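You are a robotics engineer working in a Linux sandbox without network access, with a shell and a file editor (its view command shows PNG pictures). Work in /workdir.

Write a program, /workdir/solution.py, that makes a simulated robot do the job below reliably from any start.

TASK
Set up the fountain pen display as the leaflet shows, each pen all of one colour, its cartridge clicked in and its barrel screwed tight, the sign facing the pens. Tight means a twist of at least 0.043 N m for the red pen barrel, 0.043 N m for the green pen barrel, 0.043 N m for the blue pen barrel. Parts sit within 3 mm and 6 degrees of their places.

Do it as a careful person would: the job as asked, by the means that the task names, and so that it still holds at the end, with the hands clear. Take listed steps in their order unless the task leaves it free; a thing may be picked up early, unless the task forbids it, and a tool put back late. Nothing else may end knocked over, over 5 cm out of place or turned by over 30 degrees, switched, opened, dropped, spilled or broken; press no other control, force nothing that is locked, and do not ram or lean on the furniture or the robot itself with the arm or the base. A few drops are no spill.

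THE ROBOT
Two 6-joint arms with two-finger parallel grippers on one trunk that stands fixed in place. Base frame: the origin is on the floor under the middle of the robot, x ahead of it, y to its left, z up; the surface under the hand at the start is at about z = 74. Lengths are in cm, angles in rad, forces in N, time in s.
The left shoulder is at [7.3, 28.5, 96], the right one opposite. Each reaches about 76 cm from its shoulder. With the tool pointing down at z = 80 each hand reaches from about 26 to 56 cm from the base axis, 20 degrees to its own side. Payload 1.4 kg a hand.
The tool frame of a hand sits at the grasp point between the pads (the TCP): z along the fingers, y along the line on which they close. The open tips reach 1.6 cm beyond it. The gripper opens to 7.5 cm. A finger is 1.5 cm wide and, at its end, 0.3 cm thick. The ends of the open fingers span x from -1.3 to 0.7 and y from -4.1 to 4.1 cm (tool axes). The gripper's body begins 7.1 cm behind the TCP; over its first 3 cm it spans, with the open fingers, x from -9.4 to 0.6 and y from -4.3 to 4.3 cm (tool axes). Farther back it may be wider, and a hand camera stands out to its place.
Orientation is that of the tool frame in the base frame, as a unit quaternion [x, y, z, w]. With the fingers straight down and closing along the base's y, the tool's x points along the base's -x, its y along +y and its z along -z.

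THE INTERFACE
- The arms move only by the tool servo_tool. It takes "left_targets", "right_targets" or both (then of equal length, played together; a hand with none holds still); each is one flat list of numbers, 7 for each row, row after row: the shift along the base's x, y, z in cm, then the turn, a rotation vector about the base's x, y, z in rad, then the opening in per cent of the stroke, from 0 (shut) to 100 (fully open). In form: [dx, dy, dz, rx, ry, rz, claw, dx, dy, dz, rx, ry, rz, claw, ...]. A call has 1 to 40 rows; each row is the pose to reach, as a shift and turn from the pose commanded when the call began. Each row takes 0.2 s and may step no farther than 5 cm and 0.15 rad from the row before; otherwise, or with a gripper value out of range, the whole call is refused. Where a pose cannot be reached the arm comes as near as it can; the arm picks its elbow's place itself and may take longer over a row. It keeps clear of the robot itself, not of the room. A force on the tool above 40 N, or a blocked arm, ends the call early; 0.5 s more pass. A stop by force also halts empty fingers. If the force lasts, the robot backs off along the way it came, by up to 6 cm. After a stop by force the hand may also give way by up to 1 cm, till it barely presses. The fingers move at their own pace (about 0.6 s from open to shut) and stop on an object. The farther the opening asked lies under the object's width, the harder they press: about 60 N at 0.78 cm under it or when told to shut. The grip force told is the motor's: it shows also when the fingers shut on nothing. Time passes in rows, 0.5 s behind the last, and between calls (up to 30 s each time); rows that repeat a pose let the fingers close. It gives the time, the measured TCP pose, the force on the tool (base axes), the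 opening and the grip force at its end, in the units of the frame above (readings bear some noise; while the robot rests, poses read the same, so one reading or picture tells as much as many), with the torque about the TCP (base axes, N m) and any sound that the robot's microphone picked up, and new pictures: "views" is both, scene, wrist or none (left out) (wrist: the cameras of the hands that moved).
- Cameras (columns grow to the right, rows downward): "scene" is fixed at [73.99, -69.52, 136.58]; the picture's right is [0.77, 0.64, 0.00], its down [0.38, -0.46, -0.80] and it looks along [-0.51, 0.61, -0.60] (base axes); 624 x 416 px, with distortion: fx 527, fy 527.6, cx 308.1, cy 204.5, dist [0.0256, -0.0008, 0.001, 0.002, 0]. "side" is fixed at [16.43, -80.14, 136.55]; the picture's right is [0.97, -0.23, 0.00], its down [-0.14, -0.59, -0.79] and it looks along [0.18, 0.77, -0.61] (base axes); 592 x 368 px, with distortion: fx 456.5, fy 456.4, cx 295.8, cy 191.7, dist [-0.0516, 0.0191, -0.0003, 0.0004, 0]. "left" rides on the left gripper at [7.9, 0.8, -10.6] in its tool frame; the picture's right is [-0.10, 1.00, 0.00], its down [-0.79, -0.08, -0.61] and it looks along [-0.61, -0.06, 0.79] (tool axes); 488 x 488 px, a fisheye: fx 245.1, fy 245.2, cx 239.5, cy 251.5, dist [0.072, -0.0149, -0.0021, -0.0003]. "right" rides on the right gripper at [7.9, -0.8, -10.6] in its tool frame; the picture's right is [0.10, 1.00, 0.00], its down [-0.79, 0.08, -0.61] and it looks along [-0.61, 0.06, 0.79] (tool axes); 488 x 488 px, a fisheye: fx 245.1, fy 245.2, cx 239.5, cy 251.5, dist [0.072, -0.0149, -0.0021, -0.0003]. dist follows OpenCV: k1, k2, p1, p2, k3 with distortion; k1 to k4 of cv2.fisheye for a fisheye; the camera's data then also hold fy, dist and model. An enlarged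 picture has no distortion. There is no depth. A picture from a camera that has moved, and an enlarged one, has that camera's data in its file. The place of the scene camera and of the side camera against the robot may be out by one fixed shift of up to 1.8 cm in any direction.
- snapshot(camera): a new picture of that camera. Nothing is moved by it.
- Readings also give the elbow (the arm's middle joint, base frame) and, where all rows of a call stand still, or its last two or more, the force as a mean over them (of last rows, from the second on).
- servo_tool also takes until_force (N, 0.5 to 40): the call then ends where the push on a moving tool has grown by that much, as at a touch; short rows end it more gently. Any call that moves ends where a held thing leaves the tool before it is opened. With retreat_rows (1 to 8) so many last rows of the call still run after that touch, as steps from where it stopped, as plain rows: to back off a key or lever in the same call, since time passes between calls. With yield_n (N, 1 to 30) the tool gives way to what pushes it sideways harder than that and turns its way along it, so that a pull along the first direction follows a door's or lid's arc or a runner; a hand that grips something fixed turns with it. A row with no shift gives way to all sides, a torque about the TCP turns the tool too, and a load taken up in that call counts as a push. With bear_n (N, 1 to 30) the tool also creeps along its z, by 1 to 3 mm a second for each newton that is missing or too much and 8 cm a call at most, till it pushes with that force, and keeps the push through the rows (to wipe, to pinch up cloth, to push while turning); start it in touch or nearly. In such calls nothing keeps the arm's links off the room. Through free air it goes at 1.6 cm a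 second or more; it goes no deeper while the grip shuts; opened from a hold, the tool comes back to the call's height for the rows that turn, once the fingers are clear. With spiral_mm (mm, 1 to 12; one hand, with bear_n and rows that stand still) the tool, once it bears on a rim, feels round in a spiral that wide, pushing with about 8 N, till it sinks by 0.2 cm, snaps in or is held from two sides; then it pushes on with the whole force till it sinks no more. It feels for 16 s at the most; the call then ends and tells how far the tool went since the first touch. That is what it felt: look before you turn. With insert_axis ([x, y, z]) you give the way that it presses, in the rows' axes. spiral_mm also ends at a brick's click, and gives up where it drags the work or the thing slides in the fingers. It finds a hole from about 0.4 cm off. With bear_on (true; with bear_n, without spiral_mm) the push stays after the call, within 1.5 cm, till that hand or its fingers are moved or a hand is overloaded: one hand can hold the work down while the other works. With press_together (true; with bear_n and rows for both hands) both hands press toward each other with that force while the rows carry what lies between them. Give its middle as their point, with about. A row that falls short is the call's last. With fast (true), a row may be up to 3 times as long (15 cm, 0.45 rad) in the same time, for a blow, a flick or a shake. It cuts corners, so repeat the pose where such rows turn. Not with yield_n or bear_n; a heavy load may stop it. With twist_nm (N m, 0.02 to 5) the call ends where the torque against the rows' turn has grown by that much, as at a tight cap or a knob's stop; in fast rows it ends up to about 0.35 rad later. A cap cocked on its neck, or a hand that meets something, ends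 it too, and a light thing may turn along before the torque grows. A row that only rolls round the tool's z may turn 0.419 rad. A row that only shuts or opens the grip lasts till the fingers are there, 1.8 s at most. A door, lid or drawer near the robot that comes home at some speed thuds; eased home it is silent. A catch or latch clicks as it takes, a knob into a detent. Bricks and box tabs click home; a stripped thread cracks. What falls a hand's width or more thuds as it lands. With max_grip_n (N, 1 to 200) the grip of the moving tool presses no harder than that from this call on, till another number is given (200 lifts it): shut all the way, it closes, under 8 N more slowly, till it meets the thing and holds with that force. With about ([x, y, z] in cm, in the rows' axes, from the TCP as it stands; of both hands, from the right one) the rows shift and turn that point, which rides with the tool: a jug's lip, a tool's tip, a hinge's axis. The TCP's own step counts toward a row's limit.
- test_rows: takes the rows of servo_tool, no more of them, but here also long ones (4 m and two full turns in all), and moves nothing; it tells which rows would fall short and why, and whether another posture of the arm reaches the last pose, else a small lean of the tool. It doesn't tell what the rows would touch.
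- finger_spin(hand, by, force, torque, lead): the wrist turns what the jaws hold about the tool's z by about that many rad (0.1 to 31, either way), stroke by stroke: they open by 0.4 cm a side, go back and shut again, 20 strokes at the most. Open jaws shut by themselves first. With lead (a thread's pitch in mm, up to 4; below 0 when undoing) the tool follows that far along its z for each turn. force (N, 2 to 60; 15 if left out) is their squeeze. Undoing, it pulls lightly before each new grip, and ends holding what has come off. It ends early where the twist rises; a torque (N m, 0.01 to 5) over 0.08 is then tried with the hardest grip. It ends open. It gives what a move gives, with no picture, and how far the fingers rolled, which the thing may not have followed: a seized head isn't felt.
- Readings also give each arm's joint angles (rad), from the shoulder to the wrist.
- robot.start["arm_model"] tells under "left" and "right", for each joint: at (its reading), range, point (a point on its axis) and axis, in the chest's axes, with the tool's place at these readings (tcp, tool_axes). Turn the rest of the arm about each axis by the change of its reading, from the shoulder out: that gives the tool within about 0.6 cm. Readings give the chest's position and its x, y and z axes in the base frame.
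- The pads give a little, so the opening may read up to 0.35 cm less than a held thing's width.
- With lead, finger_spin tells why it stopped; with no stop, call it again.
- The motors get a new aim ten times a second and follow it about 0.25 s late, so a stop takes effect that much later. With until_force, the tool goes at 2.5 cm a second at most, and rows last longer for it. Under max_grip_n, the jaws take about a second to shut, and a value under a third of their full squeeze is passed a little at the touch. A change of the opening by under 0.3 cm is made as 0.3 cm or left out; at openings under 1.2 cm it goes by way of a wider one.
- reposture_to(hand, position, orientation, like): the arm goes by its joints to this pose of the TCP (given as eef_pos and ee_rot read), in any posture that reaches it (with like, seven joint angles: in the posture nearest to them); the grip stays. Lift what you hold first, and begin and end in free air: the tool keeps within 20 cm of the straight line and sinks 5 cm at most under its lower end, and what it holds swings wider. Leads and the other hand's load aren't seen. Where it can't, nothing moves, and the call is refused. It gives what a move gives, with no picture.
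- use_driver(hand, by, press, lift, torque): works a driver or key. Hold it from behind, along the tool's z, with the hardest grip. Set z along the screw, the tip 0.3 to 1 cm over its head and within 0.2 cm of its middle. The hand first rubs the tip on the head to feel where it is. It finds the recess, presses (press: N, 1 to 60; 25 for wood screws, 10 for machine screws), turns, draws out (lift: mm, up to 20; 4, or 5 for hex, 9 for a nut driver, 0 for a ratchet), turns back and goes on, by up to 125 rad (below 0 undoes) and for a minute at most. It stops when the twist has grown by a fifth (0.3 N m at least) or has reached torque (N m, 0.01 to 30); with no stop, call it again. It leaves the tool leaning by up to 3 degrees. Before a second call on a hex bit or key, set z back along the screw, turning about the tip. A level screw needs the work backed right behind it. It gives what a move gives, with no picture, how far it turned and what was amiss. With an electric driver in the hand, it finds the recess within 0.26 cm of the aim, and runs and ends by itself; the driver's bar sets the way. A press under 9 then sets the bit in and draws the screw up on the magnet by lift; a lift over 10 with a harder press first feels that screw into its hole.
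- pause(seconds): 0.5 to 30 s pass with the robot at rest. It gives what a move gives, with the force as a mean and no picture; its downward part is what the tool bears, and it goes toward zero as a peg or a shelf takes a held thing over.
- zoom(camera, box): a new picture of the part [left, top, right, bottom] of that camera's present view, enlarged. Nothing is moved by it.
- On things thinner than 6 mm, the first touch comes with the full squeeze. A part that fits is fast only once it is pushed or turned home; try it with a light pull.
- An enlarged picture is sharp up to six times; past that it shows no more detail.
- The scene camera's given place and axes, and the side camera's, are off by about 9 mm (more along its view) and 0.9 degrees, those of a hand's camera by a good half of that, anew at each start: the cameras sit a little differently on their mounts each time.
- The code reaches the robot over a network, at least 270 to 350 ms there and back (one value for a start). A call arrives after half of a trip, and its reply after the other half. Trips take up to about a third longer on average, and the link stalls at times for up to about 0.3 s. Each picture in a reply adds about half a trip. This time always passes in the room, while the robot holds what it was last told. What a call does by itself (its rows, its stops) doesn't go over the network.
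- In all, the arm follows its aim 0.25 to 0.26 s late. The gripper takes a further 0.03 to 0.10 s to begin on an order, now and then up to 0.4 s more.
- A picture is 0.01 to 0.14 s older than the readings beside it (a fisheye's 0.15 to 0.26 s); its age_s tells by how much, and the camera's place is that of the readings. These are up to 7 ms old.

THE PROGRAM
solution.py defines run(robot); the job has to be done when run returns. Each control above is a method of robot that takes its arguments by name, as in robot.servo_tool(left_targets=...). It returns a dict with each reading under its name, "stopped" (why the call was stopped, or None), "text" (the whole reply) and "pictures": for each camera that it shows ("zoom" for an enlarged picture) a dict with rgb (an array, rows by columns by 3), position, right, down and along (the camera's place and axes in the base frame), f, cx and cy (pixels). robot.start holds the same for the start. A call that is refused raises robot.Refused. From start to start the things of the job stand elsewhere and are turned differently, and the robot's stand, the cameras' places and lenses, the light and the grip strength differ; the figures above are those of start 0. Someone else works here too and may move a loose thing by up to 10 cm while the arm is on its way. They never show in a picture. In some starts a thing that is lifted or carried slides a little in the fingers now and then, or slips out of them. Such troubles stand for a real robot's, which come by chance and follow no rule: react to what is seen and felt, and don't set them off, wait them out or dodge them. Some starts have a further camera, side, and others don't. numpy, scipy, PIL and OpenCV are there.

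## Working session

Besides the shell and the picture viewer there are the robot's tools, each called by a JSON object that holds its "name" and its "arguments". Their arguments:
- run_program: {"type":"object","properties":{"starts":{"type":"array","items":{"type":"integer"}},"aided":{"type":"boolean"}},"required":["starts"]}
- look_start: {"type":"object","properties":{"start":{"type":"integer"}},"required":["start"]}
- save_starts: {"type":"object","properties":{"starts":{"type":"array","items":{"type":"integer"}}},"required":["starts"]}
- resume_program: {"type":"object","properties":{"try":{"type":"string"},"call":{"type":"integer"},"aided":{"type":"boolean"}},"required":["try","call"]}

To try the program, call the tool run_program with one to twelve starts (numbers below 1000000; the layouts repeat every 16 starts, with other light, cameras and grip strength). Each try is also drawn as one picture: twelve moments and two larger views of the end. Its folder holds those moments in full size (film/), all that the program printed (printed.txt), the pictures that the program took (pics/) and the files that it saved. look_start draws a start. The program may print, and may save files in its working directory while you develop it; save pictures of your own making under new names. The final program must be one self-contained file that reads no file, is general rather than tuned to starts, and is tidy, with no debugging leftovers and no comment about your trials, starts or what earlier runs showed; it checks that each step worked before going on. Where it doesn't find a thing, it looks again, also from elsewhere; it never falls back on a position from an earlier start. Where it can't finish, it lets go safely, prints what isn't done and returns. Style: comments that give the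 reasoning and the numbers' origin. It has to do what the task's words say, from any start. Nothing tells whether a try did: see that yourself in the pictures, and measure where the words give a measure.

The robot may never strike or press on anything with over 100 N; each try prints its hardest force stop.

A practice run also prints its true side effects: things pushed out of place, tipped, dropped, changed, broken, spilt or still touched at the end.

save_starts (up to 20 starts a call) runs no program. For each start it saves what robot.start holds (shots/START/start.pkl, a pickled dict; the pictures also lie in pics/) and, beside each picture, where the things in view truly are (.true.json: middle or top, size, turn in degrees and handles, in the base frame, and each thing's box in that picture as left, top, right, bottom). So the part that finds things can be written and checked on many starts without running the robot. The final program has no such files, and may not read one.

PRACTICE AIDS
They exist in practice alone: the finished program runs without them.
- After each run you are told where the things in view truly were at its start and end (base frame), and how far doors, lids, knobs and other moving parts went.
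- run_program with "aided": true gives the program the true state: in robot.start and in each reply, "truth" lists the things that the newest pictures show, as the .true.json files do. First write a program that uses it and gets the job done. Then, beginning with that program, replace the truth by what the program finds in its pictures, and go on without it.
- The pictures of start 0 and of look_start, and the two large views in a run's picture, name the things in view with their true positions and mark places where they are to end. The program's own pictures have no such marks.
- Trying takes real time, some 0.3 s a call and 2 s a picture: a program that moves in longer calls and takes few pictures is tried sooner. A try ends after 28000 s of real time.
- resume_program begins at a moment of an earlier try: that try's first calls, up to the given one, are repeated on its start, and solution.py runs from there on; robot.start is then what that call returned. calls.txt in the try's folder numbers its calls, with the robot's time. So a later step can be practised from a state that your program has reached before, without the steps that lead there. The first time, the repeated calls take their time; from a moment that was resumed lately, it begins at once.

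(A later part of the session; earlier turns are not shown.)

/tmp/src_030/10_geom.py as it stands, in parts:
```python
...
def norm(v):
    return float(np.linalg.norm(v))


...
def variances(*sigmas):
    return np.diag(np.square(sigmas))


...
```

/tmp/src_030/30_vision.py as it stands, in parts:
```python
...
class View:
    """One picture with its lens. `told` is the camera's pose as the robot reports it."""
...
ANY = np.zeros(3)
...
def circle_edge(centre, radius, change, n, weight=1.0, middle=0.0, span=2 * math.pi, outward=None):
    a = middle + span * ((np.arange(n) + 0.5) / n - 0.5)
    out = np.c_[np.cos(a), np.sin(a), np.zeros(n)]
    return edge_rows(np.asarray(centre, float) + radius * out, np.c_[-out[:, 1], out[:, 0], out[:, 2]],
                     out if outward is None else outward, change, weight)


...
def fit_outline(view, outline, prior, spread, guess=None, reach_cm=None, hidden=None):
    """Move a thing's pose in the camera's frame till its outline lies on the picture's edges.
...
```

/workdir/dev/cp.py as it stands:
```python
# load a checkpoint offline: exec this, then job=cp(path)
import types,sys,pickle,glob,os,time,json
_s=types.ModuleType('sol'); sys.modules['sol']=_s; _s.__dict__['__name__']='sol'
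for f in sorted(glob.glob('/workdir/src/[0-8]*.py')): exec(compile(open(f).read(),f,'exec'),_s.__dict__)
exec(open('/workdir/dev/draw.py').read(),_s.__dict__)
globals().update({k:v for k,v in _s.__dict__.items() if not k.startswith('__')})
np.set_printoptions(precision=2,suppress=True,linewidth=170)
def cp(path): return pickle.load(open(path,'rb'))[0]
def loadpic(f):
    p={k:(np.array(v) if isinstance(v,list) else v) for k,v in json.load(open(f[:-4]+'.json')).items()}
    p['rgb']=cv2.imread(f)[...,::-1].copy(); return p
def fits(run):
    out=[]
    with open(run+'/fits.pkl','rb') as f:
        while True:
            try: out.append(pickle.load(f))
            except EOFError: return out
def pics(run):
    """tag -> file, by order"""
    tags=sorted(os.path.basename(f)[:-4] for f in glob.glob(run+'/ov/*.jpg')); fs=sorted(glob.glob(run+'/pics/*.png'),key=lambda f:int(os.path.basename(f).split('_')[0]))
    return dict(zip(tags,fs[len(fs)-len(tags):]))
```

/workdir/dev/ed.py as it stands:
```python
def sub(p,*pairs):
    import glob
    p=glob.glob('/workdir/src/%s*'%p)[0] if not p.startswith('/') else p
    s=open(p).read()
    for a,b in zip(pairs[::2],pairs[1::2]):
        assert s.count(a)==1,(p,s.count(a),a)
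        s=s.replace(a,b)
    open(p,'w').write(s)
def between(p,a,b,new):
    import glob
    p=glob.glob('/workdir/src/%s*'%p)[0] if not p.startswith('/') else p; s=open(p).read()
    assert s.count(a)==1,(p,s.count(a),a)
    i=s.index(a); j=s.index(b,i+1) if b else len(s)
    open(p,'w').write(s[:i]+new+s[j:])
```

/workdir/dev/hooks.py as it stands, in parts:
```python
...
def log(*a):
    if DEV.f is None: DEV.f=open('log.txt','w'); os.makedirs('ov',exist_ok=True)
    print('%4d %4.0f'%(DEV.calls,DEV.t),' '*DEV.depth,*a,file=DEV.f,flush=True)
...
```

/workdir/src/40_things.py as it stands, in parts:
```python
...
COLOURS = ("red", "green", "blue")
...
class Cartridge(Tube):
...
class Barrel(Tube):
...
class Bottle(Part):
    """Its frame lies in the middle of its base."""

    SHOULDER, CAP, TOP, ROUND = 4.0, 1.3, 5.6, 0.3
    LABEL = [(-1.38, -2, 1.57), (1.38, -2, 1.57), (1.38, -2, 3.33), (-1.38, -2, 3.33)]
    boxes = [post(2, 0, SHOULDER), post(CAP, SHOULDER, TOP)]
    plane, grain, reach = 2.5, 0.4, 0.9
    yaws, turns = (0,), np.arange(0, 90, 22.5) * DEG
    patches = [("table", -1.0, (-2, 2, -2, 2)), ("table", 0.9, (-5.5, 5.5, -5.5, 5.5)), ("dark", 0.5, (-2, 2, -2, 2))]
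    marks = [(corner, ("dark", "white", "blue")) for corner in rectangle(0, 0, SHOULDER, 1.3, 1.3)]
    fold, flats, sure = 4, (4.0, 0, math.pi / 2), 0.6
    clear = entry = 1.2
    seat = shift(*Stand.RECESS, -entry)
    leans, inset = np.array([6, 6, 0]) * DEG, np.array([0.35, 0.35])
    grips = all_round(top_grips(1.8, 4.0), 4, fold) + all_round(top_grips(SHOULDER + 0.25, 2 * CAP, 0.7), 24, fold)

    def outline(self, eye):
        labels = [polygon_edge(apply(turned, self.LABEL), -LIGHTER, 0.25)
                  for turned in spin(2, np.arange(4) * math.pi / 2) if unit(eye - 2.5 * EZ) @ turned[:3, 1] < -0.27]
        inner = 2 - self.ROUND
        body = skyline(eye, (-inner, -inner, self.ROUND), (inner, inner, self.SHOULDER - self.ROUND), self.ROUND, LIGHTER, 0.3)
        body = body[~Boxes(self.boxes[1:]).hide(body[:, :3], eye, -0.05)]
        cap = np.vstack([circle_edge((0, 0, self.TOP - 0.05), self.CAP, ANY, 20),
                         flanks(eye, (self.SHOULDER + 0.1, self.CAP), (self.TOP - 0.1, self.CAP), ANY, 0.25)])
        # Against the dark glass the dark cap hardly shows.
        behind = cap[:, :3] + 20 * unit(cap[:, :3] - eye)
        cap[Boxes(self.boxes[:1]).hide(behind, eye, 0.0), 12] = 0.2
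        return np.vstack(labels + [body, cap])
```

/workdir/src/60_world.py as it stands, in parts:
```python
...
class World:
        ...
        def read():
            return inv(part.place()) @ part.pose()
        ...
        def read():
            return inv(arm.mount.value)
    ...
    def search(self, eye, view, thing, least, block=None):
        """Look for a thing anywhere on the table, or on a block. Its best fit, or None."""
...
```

```bash
cd /workdir; cat > /tmp/e.py <<'EOF'
exec(open('/workdir/dev/ed.py').read())
sub('40','SHOULDER, CAP, TOP, ROUND = 4.0, 1.3, 5.6, 0.3','SHOULDER, CAP, TOP, ROUND = 4.0, 1.32, 5.6, 0.4',
 'LABEL = [(-1.38, -2, 1.57), (1.38, -2, 1.57), (1.38, -2, 3.33), (-1.38, -2, 3.33)]','LABEL = [(-1.41, -2, 1.5), (1.41, -2, 1.5), (1.41, -2, 3.33), (-1.41, -2, 3.33)]',
 'inner = 2 - self.ROUND','inner = 1.98 - self.ROUND',
 'circle_edge((0, 0, self.TOP - 0.05), self.CAP, ANY, 20)','circle_edge((0, 0, self.TOP - 0.1), self.CAP, ANY, 20)',
 '(self.TOP - 0.1, self.CAP), ANY, 0.25)','(self.TOP - 0.15, self.CAP), ANY, 0.25)')
EOF
python /tmp/e.py; dev/F 030_start100 1255 1300 | grep -v "sees \(stand\|nib holder\|barrel holder\)" | grep "barrel\|rows"; dev/V 030_start100 4 0.75 540 547 551 559 560 561 567 568
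```

```text
 531 930 > pick right green barrel grip(tilt 38 w 1.55 span 1.55 c 0.4) 3.05
 531 930 > reach_for right green barrel grip(tilt 38 w 1.55 span 1.55 c 0.4) 3.05
 532 939 left 29 rows at [23.1 50 99.1] miss mm [1.2 -0.2 0.8]
 533 943 right 17 rows at [48.2 -21 89.9] miss mm [-2 -0.9 -0.3]
 534 943 right sees green barrel 0.95/81 d [-0.1 -0.1 0.1] r [0.1 0.1 -0]
 535 946 right 8 rows at [48.6 -20.8 86.7] miss mm [1.6 0.5 2.2]
 536 946 right sees green barrel 0.84/81 d [0 -0 0.1] r [-0.1 0.1 0]
 537 949 right 9 rows at [48.3 -20.9 82.1] miss mm [-0.9 0.4 0.6]
 537 949 > shut_on right green barrel grip(tilt 38 w 1.55 span 1.55 c 0.4)
 539 955 right 14 rows at [48.1 -20.9 88] miss mm [-1.4 0.2 -7.1]
 540 955 right sees green barrel 0.91/60 d [1.4 0.2 2.3] r [-0.1 2.7 -0]
 540 955 > set_in right green barrel
 541 962 right 20 rows at [55.3 -5.4 92.7] miss mm [1 -0.9 7.3]
 542 962 right sees green barrel 0.94/60 d [-0 0 -0] r [-0.1 -0.1 0]
 543 962 right sees green barrel 0.99/53 d [-0 -0 0] r [0 -0 -0]
 544 962 scene sees green barrel 0.98/47 d [1.3 -1.9 0.5] r [1.6 -2.3 0]
 545 962 side sees green barrel 1.00/34 d [-0.5 -0.9 0.1] r [-0.2 0.4 -0]
 545 962 > land right green barrel
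 546 967 right 7 rows at [55.7 -4.9 89.9] miss mm [0.7 1 1.2]
 547 967 right sees green barrel 0.89/54 d [0.2 -0.2 0] r [-0.2 -0.2 -0]
 548 967 scene sees green barrel 0.92/25 d [-0.4 -0.1 0.1] r [-0.6 1.4 -0]ls: cannot access '/workdir/runs/030_start100/ov/0567_*': No such file or directory
```

View /workdir/dev/a.png

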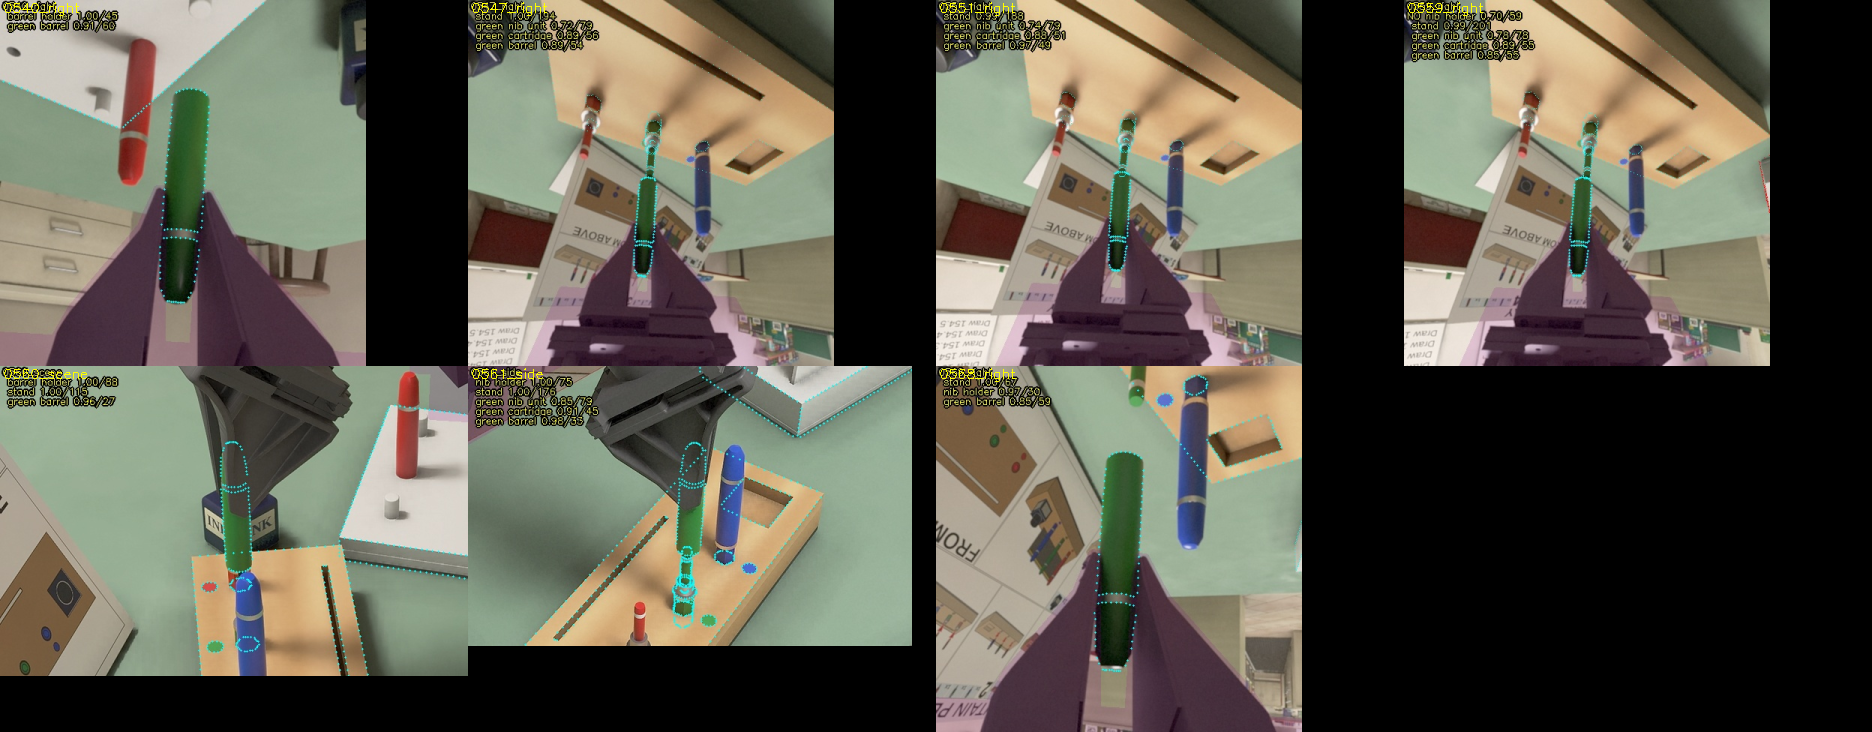

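```bash
cd /workdir; f(){ echo "=== $1"; dev/F $1 $2 $3 | grep -v "sees \(stand\|nib holder\|barrel holder\)" | grep -v "sees [a-z ]* [01]\.[0-9/]* d \[-\?0\(\.[0-3]\)\? -\?0\(\.[0-3]\)\? -\?0\(\.[0-3]\)\?\]"; }; f 030_start98 1275 1332; f 030_start100 1620 1676; f 030_start101 770 816
```

```text
=== 030_start98
 607 1092 > scrub
 608 1102 left 36 rows at [60.5 8.5 86.1] miss mm [-0.4 1.1 -5.1]
 608 1102 > probe left green barrel
 609 1103 left 4 rows at [60.5 8.5 85.9] miss mm [-0.4 -0 -1.2]
 610 1103 left sees green nib unit 0.93/32 d [-0 -0.4 -0.3] r [0.3 0.4 -0]
 611 1103 scene sees green nib unit 0.93/30 d [-0.4 -0.4 -0.3] r [-0.5 0.9 -0.3]
 612 1103 height -0.59 [-0.07 0.04 0.01]
 612 1103 > press_in left green barrel
 612 1103 > push_home left green barrel
 613 1107 left 4 rows at [60.4 8.5 85.9] miss mm [0.6 -0.4 -0.7]
 614 1108 left 4 rows at [60.5 8.5 86.1] miss mm [1 -0.1 1.3]
 614 1108 > let_go left
 615 1110 left grip (2.91,) -> gap 2.89 force 0.0
 615 1110 > rise left green barrel
 616 1113 left 12 rows at [60.4 8.4 90.6] miss mm [-1.8 -0.4 -11.7]
 616 1113 > inspect left green barrel
 619 1113 side sees green barrel 0.87/65 d [0.2 0.5 0.1] r [-0 0.2 -0]
 619 1113 OFF green barrel aside 0.03 height 0.03 + -0.02 lean 0.4
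 619 1113 > screw green barrel
 619 1113 > reach_for left green barrel grip(tilt 59 w 1.55 span 1.55 c 0.0) 2.95
 620 1118 left 11 rows at [60.3 7.4 93.9] miss mm [1.5 -0.9 3.4]
 621 1118 left sees green barrel 0.99/87 d [-0.1 -2.7 1.7] r [4 -2.5 0.1]
 621 1118 > close_in left [0 0 1.6] 0.23
 622 1121 left 8 rows at [61 8 90.6] miss mm [1.5 1.8 6.6]
 623 1121 left sees green barrel 0.95/87 d [0.4 3.1 -0.7] r [-2.7 2.1 0]
 624 1124 left 7 rows at [60.6 7.6 90.6] miss mm [1.3 -1 4.1]
 626 1127 left 7 rows at [60.4 7.5 89.9] miss mm [-1.1 -1.2 -3.1]
 628 1130 left 8 rows at [60.3 7.9 89.6] miss mm [-1.6 2.7 -5.9]
 629 1130 TROUBLE the left hand does not get to where it aims
 629 1130 > recover green barrel 1
 629 1130 > free_hands green barrel
=== 030_start100
 684 1258 scene sees red barrel 0.80/38 d [1.8 0 0.4] r [-0.8 -3.3 6.9]
 685 1258 side sees red barrel 0.95/34 d [-2 -1.5 1.1] r [0.6 0.1 0.2]
 686 1263 right 8 rows at [57.5 -11.1 90.2] miss mm [-0.9 -0.4 -3.1]
 687 1263 right sees red barrel 0.84/54 d [-3.1 3.1 -1.5] r [0.7 0 -0.1]
 690 1267 right 7 rows at [57.4 -10.6 90.5] miss mm [0.7 0.6 2.8]
 691 1267 right sees red barrel 0.94/59 d [0.2 -1.8 4.5] r [-0.9 2.5 -0.2]
 692 1267 scene sees red barrel 0.95/34 d [2.4 -1.2 0.2] r [-0.8 -2.6 7.2]
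 693 1267 side sees red barrel 0.86/33 d [-1.3 2.4 -0.5] r [0.5 -0.2 -3]
 694 1271 right 7 rows at [57.3 -10.6 90.6] miss mm [-0.7 0.7 -0.1]
 695 1271 right sees red barrel 0.91/55 d [1.6 2.2 3.2] r [0.4 2.7 0]
 696 1271 scene sees red barrel 0.90/36 d [3.3 2.1 -0.1] r [-2.1 -1.9 0]
 697 1271 side sees red barrel 0.96/31 d [-1.8 -1.4 0.1] r [1 -1.2 0.1]
 697 1271 TROUBLE the right hand does not get to where it aims
 697 1271 > recover red barrel 2
 697 1271 > free_hands red barrel
=== 030_start101
 333 580 > close_in right [0 0 1.5] 0.12
 334 585 right 7 rows at [50.4 8.3 85.3] miss mm [0.7 1.9 2.1]
 338 589 right 7 rows at [50.6 8.2 85.2] miss mm [2.4 0.7 1.9]
 342 593 right 7 rows at [50.3 8 84.5] miss mm [-0.3 -1.2 -5.3]
 343 593 right sees red nib unit 0.92/72 d [-0.9 -0.4 1.5] r [-0.3 -1 -4]
 344 593 scene sees red nib unit 0.88/82 d [1.8 -0.9 -0.2] r [-0.7 0.3 0.1]
 346 598 right 8 rows at [50.4 8.4 85.6] miss mm [0.8 2.4 5.1]
 349 598 TROUBLE the right hand does not get to where it aims
 349 598 > recover red cartridge 1
```

```bash
cd /workdir; f(){ echo "=== $1"; dev/F $1 $2 $3 | grep -v "sees \(stand\|nib holder\|barrel holder\)" ; }; f 030_start98 228 300; f 030_start107 128 160; f 030_start102 172 200
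```

```text
=== 030_start98
 118 228 > inspect right red nib unit
 119 228 right sees red nib unit 0.93/63 d [0.3 -0.3 -0.1] r [0.3 -0.3 0.2]
 120 228 scene sees red nib unit 0.89/47 d [-0.3 -0.1 -0] r [-0.1 -0.2 -0.1]
 121 228 side sees red nib unit 1.00/47 d [0.1 -0.1 -0.1] r [-0.2 0.2 -0.2]
 121 228 OFF red nib unit aside 0.03 height -0.02 + 0.00 lean 0.4
 121 228 CHECKPOINT 1 121
 121 228 > persist green nib unit
 121 228 > install green nib unit
 121 228 > fetch green nib unit
 121 228 > pick left green nib unit grip(tilt 102 w 1.11 span 2.00 c 2.3) 3.50
 121 228 > reach_for left green nib unit grip(tilt 102 w 1.11 span 2.00 c 2.3) 3.50
 122 238 right 30 rows at [23 -49.8 99.2] miss mm [-0.1 2.2 2.2]
 123 242 left 15 rows at [55.6 49 82.2] miss mm [-1.7 -1.6 3.9]
 124 242 > close_in left [0 0 1.6] 0.25
 125 245 left 8 rows at [56 49.1 78.8] miss mm [2.4 0.1 4.8]
 127 248 left 7 rows at [55.8 49.1 78.4] miss mm [0.3 0.1 1.1]
 129 250 left 8 rows at [55.8 49.2 76.4] miss mm [0.6 0.5 9.4]
 129 250 > shut_on left green nib unit grip(tilt 102 w 1.11 span 2.00 c 2.3)
 130 254 left grip (0, 15) -> gap 0.00 force 13.0
 130 254 TROUBLE the left hand shut to 0.00 cm on the green nib unit
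 130 254 > recover green nib unit 1
 130 254 > free_hands green nib unit
 130 254 > back_off left
 132 257 left grip (1.2,) -> gap 1.19 force 0.1
 134 260 left 10 rows at [56 49.2 80.5] miss mm [-3.4 -0.8 -6.5]
 134 260 > follow_stand
 135 260 scene MISSES stand 0.64/198
 137 260 search scene stand none
 138 260 search scene stand none
 139 260 > sees green nib unit
 139 260 > go_and_see left [55.67 46.92 74.73]
 140 269 left 15 rows at [49.2 54.9 80.1] miss mm [0.9 0.4 2.4]
 141 269 left MISSES green nib unit 0.06/91
 141 269 > find [green nib unit]
 142 274 left 17 rows at [23.3 50.2 99.3] miss mm [2.6 2.1 2.7]
 145 274 side sees green nib unit 0.71/86 d [-0 0 -0.1] r [0 0.1 0.7]
 145 274 > install green nib unit
 145 274 > fetch green nib unit
 145 274 > pick left green nib unit grip(tilt 90 w 1.11 span 2.62 c 5.2) 4.12
 145 274 > reach_for left green nib unit grip(tilt 90 w 1.11 span 2.62 c 5.2) 4.12
 146 282 left 17 rows at [54.4 49.2 82.4] miss mm [0.6 1.5 4.6]
 147 282 > close_in left [0 0 1.6] 0.25
 148 285 left 8 rows at [54.2 49 78.4] miss mm [-1.4 -1.2 -0.8]
 150 288 left 7 rows at [54.3 49.2 78.6] miss mm [-0.2 1.5 1.7]
 152 290 left 7 rows at [54.4 49 78.4] miss mm [0.9 -0.5 0.1]
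 154 293 left 8 rows at [54.1 49 76.7] miss mm [-2.3 -1.1 12.6]
 154 293 > shut_on left green nib unit grip(tilt 90 w 1.11 span 2.62 c 5.2)
 155 298 left grip (0, 15) -> gap 0.00 force 18.6
 155 298 TROUBLE the left hand shut to 0.00 cm on the green nib unit
 155 298 > recover green nib unit 2
 155 298 > free_hands None
 155 298 > back_off left
 157 300 left grip (1.2,) -> gap 1.19 force 0.0
 159 303 left 10 rows at [54.7 49.1 80.5] miss mm [-3.4 -1.1 -5.7]
 159 303 > follow_stand
 160 303 > sees green nib unit
 160 303 > go_and_see left [55.13 46.61 74.72]
 161 308 left 14 rows at [48.7 54.6 80] miss mm [1.4 0.4 1.9]
 162 308 left MISSES green nib unit 0.09/54
 162 308 > find [green nib unit]
 163 313 left 17 rows at [23.1 50.1 99.1] miss mm [0.7 1.4 1.3]
 166 313 side sees green nib unit 0.77/84 d [0.7 0.8 -1.2] r [-1.9 -0.1 2.3]
 166 313 > install green nib unit
 166 313 > fetch green nib unit
 166 313 > pick left green nib unit grip(tilt -78 w 1.26 span 2.82 c 2.9) 4.32
 166 313 > reach_for left green nib unit grip(tilt -78 w 1.26 span 2.82 c 2.9) 4.32
=== 030_start107
 59 122 right 32 rows at [36.5 1.1 84.3] miss mm [0.3 -0.6 0.2]
 60 122 left sees red nib unit 0.81/100 d [-0 -0 -0] r [0.1 -0 -0.1]
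 61 122 right roll 7.9
 61 122 right sees red nib unit 0.65/81 d [-6.8 5.3 0.8] r [0.7 0.4 0.3]
 61 122 > close_in right [0.15 -1.46 0.63] 0.15
 62 126 right 8 rows at [36.2 5.2 83.4] miss mm [-0.9 -0.4 -0.7]
 63 126 right roll 3.9
 63 126 right sees red nib unit 0.90/78 d [0.6 1.4 1.7] r [-0.2 0 0.4]
 63 126 > close_in right [0.19 -1.58 0.79] 0.12
 64 129 right 7 rows at [36.1 6.1 83.1] miss mm [-0.9 -1.4 0]
 65 129 right roll 1.5
 65 129 right sees red nib unit 0.93/78 d [-0.2 0.3 0.5] r [-0 -0.1 -0.1]
 66 132 right 8 rows at [36.2 6.3 83.1] miss mm [0.2 -0 -0.7]
 67 132 right roll 1.2
 67 132 right sees red nib unit 0.87/78 d [0.1 -0.1 0] r [-0 -0.1 -0.1]
 67 132 > shut_on right red nib unit grip(tilt 59 w 1.11 span 1.11 c 1.6)
 68 135 right grip (0, 45) -> gap 0.00 force 44.0
 68 135 TROUBLE the right hand shut to 0.00 cm on the red nib unit
 68 135 > recover red nib unit 1
 68 135 > free_hands red nib unit
 68 135 > back_off right
 70 138 right grip (1.2,) -> gap 1.20 force 0.1
 72 141 right 11 rows at [37.1 1.8 85.2] miss mm [1.1 1 -0.7]
 72 141 > back_off left
 75 146 left 11 rows at [37.7 10.2 86.4] miss mm [-2.9 -0.2 -1.7]
 75 146 > follow_stand
 76 146 > install red nib unit
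 76 146 > fetch red nib unit
 76 146 > hand_over left red nib unit
 78 157 right 26 rows at [22.9 -49.8 98.9] miss mm [-1 2.3 -0.9]
=== 030_start102
 82 169 right 9 rows at [40.7 5.9 82.7] miss mm [0.7 1.1 2.4]
 83 169 right roll -0.9
 83 169 right sees blue nib unit 0.97/118 d [-1.6 -0.2 -0.3] r [-0 0.3 -0]
 84 172 right 8 rows at [40.6 5.7 82.6] miss mm [-0.4 -0.9 0.8]
 85 172 right roll -0.8
 85 172 right sees blue nib unit 0.97/118 d [0 0.1 -0.1] r [-0 0 -0]
 86 175 right 7 rows at [40.6 5.8 82.5] miss mm [-0.1 -0.5 0.4]
 87 175 right roll -0.7
 87 175 right sees blue nib unit 0.99/118 d [-0.3 -0.1 -0.2] r [0 0.1 -0]
 88 178 right 8 rows at [40.6 5.8 82.4] miss mm [-0.2 0.1 -0.6]
 89 178 right roll -0.4
 89 178 right sees blue nib unit 0.97/118 d [0.2 0.2 0] r [0 -0 -0]
 89 178 > close_in right [-0.56 -1.61 0.5] 0.12
 90 181 right 7 rows at [41.1 6.9 82.2] miss mm [1.2 0.4 0.4]
 91 181 right roll -0.6
 91 181 right sees blue nib unit 0.93/118 d [0.6 0.2 -0] r [0 -0.1 -0]
 92 184 right 9 rows at [41 6.9 82.1] miss mm [0 -0.2 -0]
 93 184 right roll -0.5
 93 184 right sees blue nib unit 0.90/118 d [-0.7 -0 0] r [-0 0.1 -0]
 94 187 right 9 rows at [41 6.9 82.2] miss mm [-0.4 -0.2 0.2]
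 95 187 right roll -0.1
 95 187 right sees blue nib unit 0.93/118 d [-0.1 0.3 0.1] r [-0 -0 -0]
 96 190 right 8 rows at [41 7 82.1] miss mm [0.1 1.6 -0.1]
 97 190 right roll -0.1
 97 190 right sees blue nib unit 0.92/118 d [0.2 0.2 -0] r [0 -0 -0]
 97 190 > shut_on right blue nib unit grip(tilt 30 w 1.11 span 1.11 c 0.2)
 98 193 right grip (0, 45) -> gap 1.43 force 42.0
 98 193 TROUBLE the right hand shut to 1.43 cm on the blue nib unit
 98 193 > recover blue nib unit 1
```

```bash
cd /workdir; sed -n 1586,1674p runs/030_start100/log.txt | grep "barrel [01]\|MISS\|rows\|sees stand" | sed 's/  */ /g;s/\[ /[/g;s/ \]/]/g;s/\. / /g;s/\.\]/]/g;s/ q \[.*//' | cut -c1-120 | tail -42; cat > /tmp/c.py <<'EOF'
import cv2,glob,sys,numpy as np
run=sys.argv[1]; ims=[]
for n in sys.argv[2:]:
    im=cv2.imread(glob.glob(run+'/ov/%04d_*'%int(n))[0]); h,w=im.shape[:2]
    im=im[h//8:h*7//8,w//4:w*3//4]; ims.append(cv2.resize(im,(int(im.shape[1]*620/im.shape[0]),620),interpolation=cv2.INTER_CUBIC))
cv2.imwrite('/workdir/dev/a.png',np.hstack(ims))
EOF
python /tmp/c.py runs/030_start100 695 696 697
```

```text
 672 1246 > recover red barrel 1
 675 1251 right 10 rows at [57.3 -10.4 94.3] miss mm [-0.4 -0.4 0]
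 676 1251 scene sees stand 1.00/242 su 1.3 d [-0 -0 -0] r [-0 -0 -0]
 677 1254 right 7 rows at [57.3 -10.7 92.4] miss mm [0.1 0.1 1.7]
 678 1254 right sees stand 0.98/55 su 1.4 d [-3 -2.1 1.6] r [0.2 0.1 -0.2]
 678 1254 right sees red barrel 0.77/59 su 1.1 d [0.6 0.3 -0.1] r [0 0.3 -0.1]
 679 1254 right sees stand 0.99/218 su 0.8 d [0.2 -0 0.3] r [-0 -0 0]
 679 1254 right sees red barrel 0.83/56 su 0.8 d [-0 -0 0.1] r [-0 0 0]
 680 1254 scene sees stand 1.00/64 su 0.6 d [-0 0 -0] r [-0 0 0]
 680 1254 scene sees red barrel 1.00/36 su 1.1 d [0.2 -0.4 -0.1] r [0 -0.1 0]
 681 1254 side sees stand 1.00/186 su 0.8 d [-0 -0 0] r [0 0 -0]
 681 1254 side sees red barrel 0.97/34 su 0.9 d [-0.1 -0 -0] r [-0 0 -0]
 682 1258 right 7 rows at [57.3 -10.6 89.9] miss mm [-0.4 0.9 -2.5]
 683 1258 right sees stand 0.99/214 su 1.2 d [-0.3 0.4 -0.3] r [-0.1 0 0]
 683 1258 right sees red barrel 0.94/58 su 1.3 d [0.3 -2.3 4.4] r [-1.3 3.4 -0.1]
 684 1258 scene sees stand 1.00/64 su 0.5 d [-0 0 -0] r [-0 -0 0]
 684 1258 scene sees red barrel 0.80/38 su 1.2 d [1.8 0 0.4] r [-0.8 -3.3 6.9]
 685 1258 side sees stand 1.00/178 su 0.5 d [-0 0 -0] r [-0 0 0]
 685 1258 side sees red barrel 0.95/34 su 0.6 d [-2 -1.5 1.1] r [0.6 0.1 0.2]
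 686 1263 right 8 rows at [57.5 -11.1 90.2] miss mm [-0.9 -0.4 -3.1]
 687 1263 right sees stand 0.99/223 su 1.1 d [-0.3 0.4 -0.1] r [-0.1 0 0]
 687 1263 right sees red barrel 0.84/54 su 1.3 d [-3.1 3.1 -1.5] r [0.7 0 -0.1]
 688 1263 scene sees stand 1.00/64 su 0.4 d [-0 0 0] r [-0 0 0]
 688 1263 scene sees red barrel 0.88/26 su 1.2 d [-0.1 0 -0] r [-0 -0 -0]
 689 1263 side sees stand 1.00/177 su 0.4 d [0 0 0] r [-0 0 -0]
 689 1263 side sees red barrel 0.97/32 su 0.8 d [-0.1 -0.1 -0.1] r [0.1 -0 -0]
 690 1267 right 7 rows at [57.4 -10.6 90.5] miss mm [0.7 0.6 2.8]
 691 1267 right sees stand 0.99/224 su 1.1 d [0.1 0.3 0.2] r [-0.1 0 0]
 691 1267 right sees red barrel 0.94/59 su 1.2 d [0.2 -1.8 4.5] r [-0.9 2.5 -0.2]
 692 1267 scene sees stand 1.00/64 su 0.5 d [-0 0 -0] r [-0 -0 0]
 692 1267 scene sees red barrel 0.95/34 su 1.2 d [2.4 -1.2 0.2] r [-0.8 -2.6 7.2]
 693 1267 side sees stand 0.99/181 su 0.6 d [-0 -0 0] r [0 0 -0]
 693 1267 side sees red barrel 0.86/33 su 1.0 d [-1.3 2.4 -0.5] r [0.5 -0.2 -3]
 694 1271 right 7 rows at [57.3 -10.6 90.6] miss mm [-0.7 0.7 -0.1]
 695 1271 right sees stand 0.99/223 su 0.6 d [-0.1 0.2 -0] r [-0 0 0]
 695 1271 right sees red barrel 0.91/55 su 1.0 d [1.6 2.2 3.2] r [0.4 2.7 0]
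 696 1271 scene sees stand 1.00/64 su 0.5 d [-0 0 -0] r [-0 0 0]
 696 1271 scene sees red barrel 0.90/36 su 1.1 d [3.3 2.1 -0.1] r [-2.1 -1.9 0]
 697 1271 side sees stand 1.00/181 su 0.6 d [-0 -0 0] r [0 0 -0]
 697 1271 side sees red barrel 0.96/31 su 0.7 d [-1.8 -1.4 0.1] r [1 -1.2 0.1]
```

View /workdir/dev/a.png

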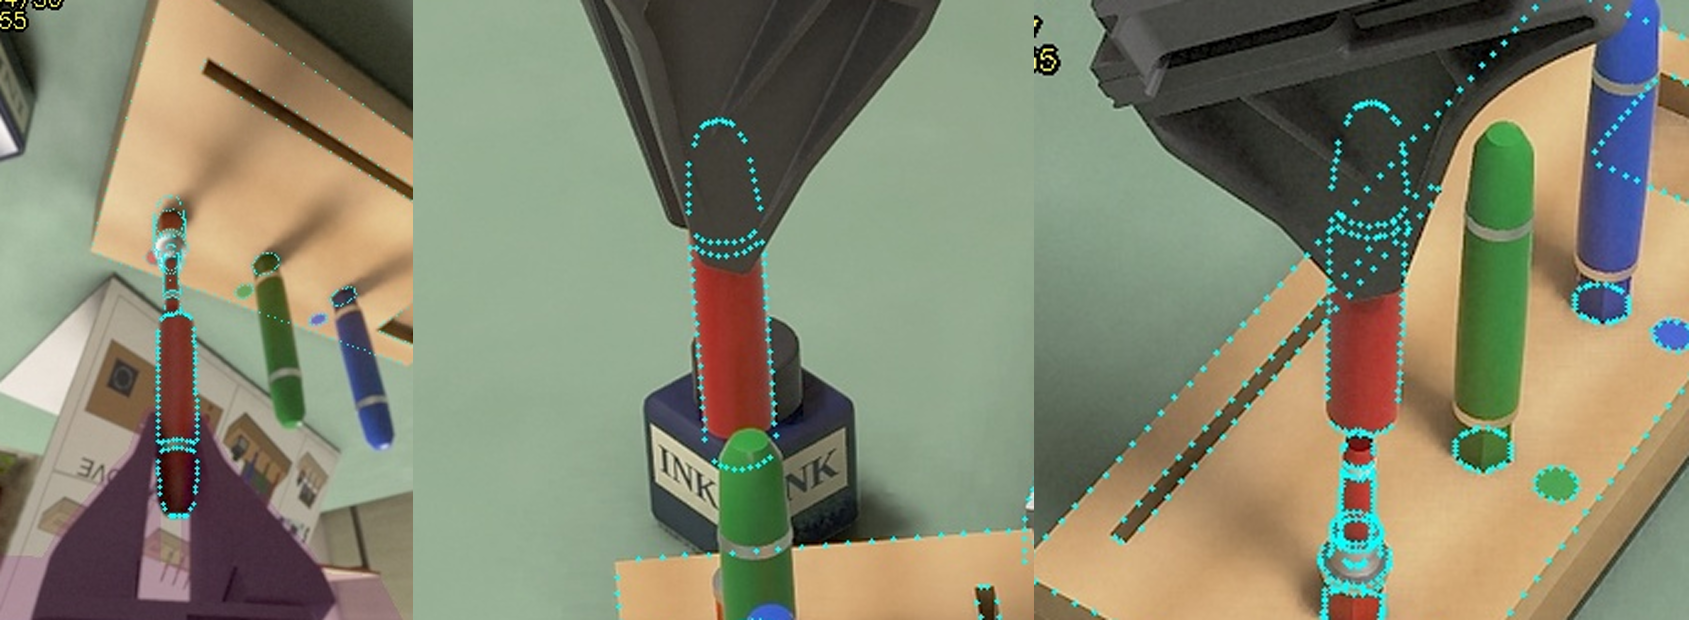

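```bash
cd /workdir; python - <<'EOF'
import re,glob,numpy as np
np.set_printoptions(precision=1,suppress=True,linewidth=150)
for kind in ('barrel','cartridge'):
  rows=[]
  for f in sorted(glob.glob('runs/030_*/log.txt')+glob.glob('runs/029_*/log.txt')):
    L=open(f).read().split('\n')
    for i,l in enumerate(L):
        m=re.search(r'> shut_on (left|right) (\w+ %s) grip\(tilt (\S+)'%kind,l)
        if not m: continue
        out=[]
        for l2 in L[i+1:i+45]:
            k=re.search(r'(\w+) sees %s ([\d.]+)/(\d+) su \S+ d \[(.*?)\] r \[(.*?)\]'%m[2],l2)
            if '> hand_over' in l2 or '> land' in l2: break
            if k: out.append((k[1],float(k[2]),np.array(k[4].split(),float),np.array(k[5].split(),float)))
        if len(out)>=4 and out[0][0]==m[1]:
            rows.append((int(m[3]),out[0][1],out[0][2][2],out[0][3][1],out[0][3][0],np.linalg.norm(sum(o[3][:2] for o in out if o[0] in('scene','side')))))
  rows=np.array(rows); print(kind,len(rows))
  for t in sorted(set(rows[:,0])):
    r=rows[rows[:,0]==t]; print(' tilt',t,len(r),'agree %.2f'%r[:,1].mean(),'depth',np.sort(r[:,2])[::max(1,len(r)//6)],'fixed corr',np.sort(r[:,5])[::max(1,len(r)//6)])
EOF
```

```text
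barrel 58
 tilt 10.0 10 agree 0.88 depth [-0.8 -0.6 -0.6 -0.4  0.   0.2  0.2  0.3  0.7  0.7] fixed corr [0.  0.  0.  0.  0.1 0.1 0.2 0.2 0.2 0.4]
 tilt 20.0 12 agree 0.85 depth [-0.9 -0.6 -0.2 -0.1  0.2  0.3] fixed corr [0.  0.1 0.1 0.2 0.3 0.4]
 tilt 30.0 12 agree 0.88 depth [-0.8 -0.5 -0.   0.3  0.5  0.7] fixed corr [0.1 0.2 0.4 0.5 0.6 2.2]
 tilt 38.0 12 agree 0.90 depth [-3.8 -0.2  0.2  0.3  0.6  2.3] fixed corr [0.3 0.4 0.6 0.9 1.2 2.4]
 tilt 45.0 10 agree 0.88 depth [0.2 0.4 0.5 0.7 1.2 1.3 1.3 1.6 1.8 1.9] fixed corr [0.1 0.3 0.4 0.6 0.6 0.7 0.8 0.8 1.7 2.2]
 tilt 52.0 1 agree 0.88 depth [2.4] fixed corr [0.4]
 tilt 59.0 1 agree 0.97 depth [-0.6] fixed corr [2.6]
cartridge 59
 tilt -102.0 1 agree 0.85 depth [-0.2] fixed corr [0.4]
 tilt 0.0 1 agree 1.00 depth [0.4] fixed corr [0.]
 tilt 10.0 1 agree 1.00 depth [0.4] fixed corr [0.9]
 tilt 20.0 23 agree 0.88 depth [-2.   0.1  0.1  0.2  0.5  0.6  4.5  5.7] fixed corr [0.1 0.2 0.2 0.4 0.8 1.  1.4 2. ]
 tilt 30.0 19 agree 0.94 depth [-1.7  0.1  0.3  0.7  0.8  1.3  1.5] fixed corr [0.  0.2 0.4 0.9 1.  1.1 2.4]
 tilt 38.0 10 agree 0.96 depth [0.2 0.4 0.5 0.7 0.8 0.8 1.1 1.1 1.2 1.2] fixed corr [0.1 0.2 0.3 0.5 0.5 0.5 0.6 1.  1.  1.2]
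 tilt 45.0 3 agree 1.00 depth [0.3 0.4 0.4] fixed corr [0.1 0.3 0.3]
 tilt 59.0 1 agree 0.92 depth [0.2] fixed corr [1.9]
```

```bash
cd /workdir; cat > dev/b6.py <<'EOF'
exec(open('/workdir/dev/cp.py').read())
what=sys.argv[1]
data=[]; rng=np.random.default_rng(0)
for run in sorted(glob.glob('/workdir/runs/030_*')+glob.glob('/workdir/runs/029_*')):
    P=pics(run); F=[f for f in fits(run) if f[1].endswith(what) and f[0] in P and f[0][5:] in('left','right') and f[3]>0.75]
    for held in (0,1):
        G=[f for f in F if (f[5]==f[0][5:])==held and np.linalg.norm(f[2][:3,3])<22]
        for k in rng.permutation(len(G))[:3]:
            tag,name,T,ag,cam,par=G[k]; v=View(loadpic(P[tag])); data.append((v,T,name.split()[0],held))
print(len(data))
def make(p,colour):
    if what=='barrel':
        r,b0,b1,zc,rc,L,rt,z0=p; t=Barrel(colour); t.radius=r; t.band=(b0,b1); t.sides=[((z0,r),(b0,r)),((b1,r),(zc,rc)),((zc,rc),(L,rt))]
    else:
        r,b0,b1,zc,r0,L,rt,z0=p; t=Cartridge(colour); t.radius=r; t.band=(b0,b1); t.sides=[((z0,r0),(zc,r)),((zc,r),(b0,r)),((b1,r),(L,rt))]
    return t.outline
S=variances(0.1,0.1,0.1,0.02,0.02,0.02)
def ev(p,show=False):
    o={c:make(p,c) for c in COLOURS}; fs=[fit_outline(v,o[c],T,S) for v,T,c,h in data]; a=np.array([f.agree for f in fs]); h=np.array([d[3] for d in data])==1
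    if show: print('held %.3f free %.3f'%(a[h].mean(),a[~h].mean()),np.round(p,3).tolist(),flush=True)
    return a.mean()
p=np.array([0.775,5.8,6.13,7.85,0.63,8.4,0.39,0] if what=='barrel' else [0.35,3.02,3.35,0.22,0.23,3.8,0.3,0]); best=ev(p,1)
for step in (0.04,0.02):
    for k in (1,2,4,6,5,3,0):
        for sg in (1,-1):
            moved=False
            while True:
                q=p.copy(); q[k]+=sg*step*(0.4 if k==0 else 1); v=ev(q)
                if v>best+0.002: p,best,moved=q,v,True
                else: break
            if moved: break
    ev(p,1)
EOF
(timeout 560 python dev/b6.py barrel > /tmp/b1.txt 2>&1 &); timeout 560 python dev/b6.py cartridge; sleep 5; cat /tmp/b1.txt
```

```text
120
held 0.778 free 0.733 [0.35, 3.02, 3.35, 0.22, 0.23, 3.8, 0.3, 0.0]
held 0.815 free 0.754 [0.334, 3.02, 3.31, 0.18, 0.19, 3.8, 0.3, 0.0]
held 0.823 free 0.758 [0.326, 3.0, 3.31, 0.18, 0.19, 3.8, 0.3, 0.0]
120
held 0.833 free 0.922 [0.775, 5.8, 6.13, 7.85, 0.63, 8.4, 0.39, 0.0]
held 0.861 free 0.944 [0.759, 5.84, 6.21, 7.85, 0.63, 8.4, 0.39, 0.0]
held 0.869 free 0.948 [0.759, 5.86, 6.21, 7.85, 0.63, 8.4, 0.39, 0.0]
```

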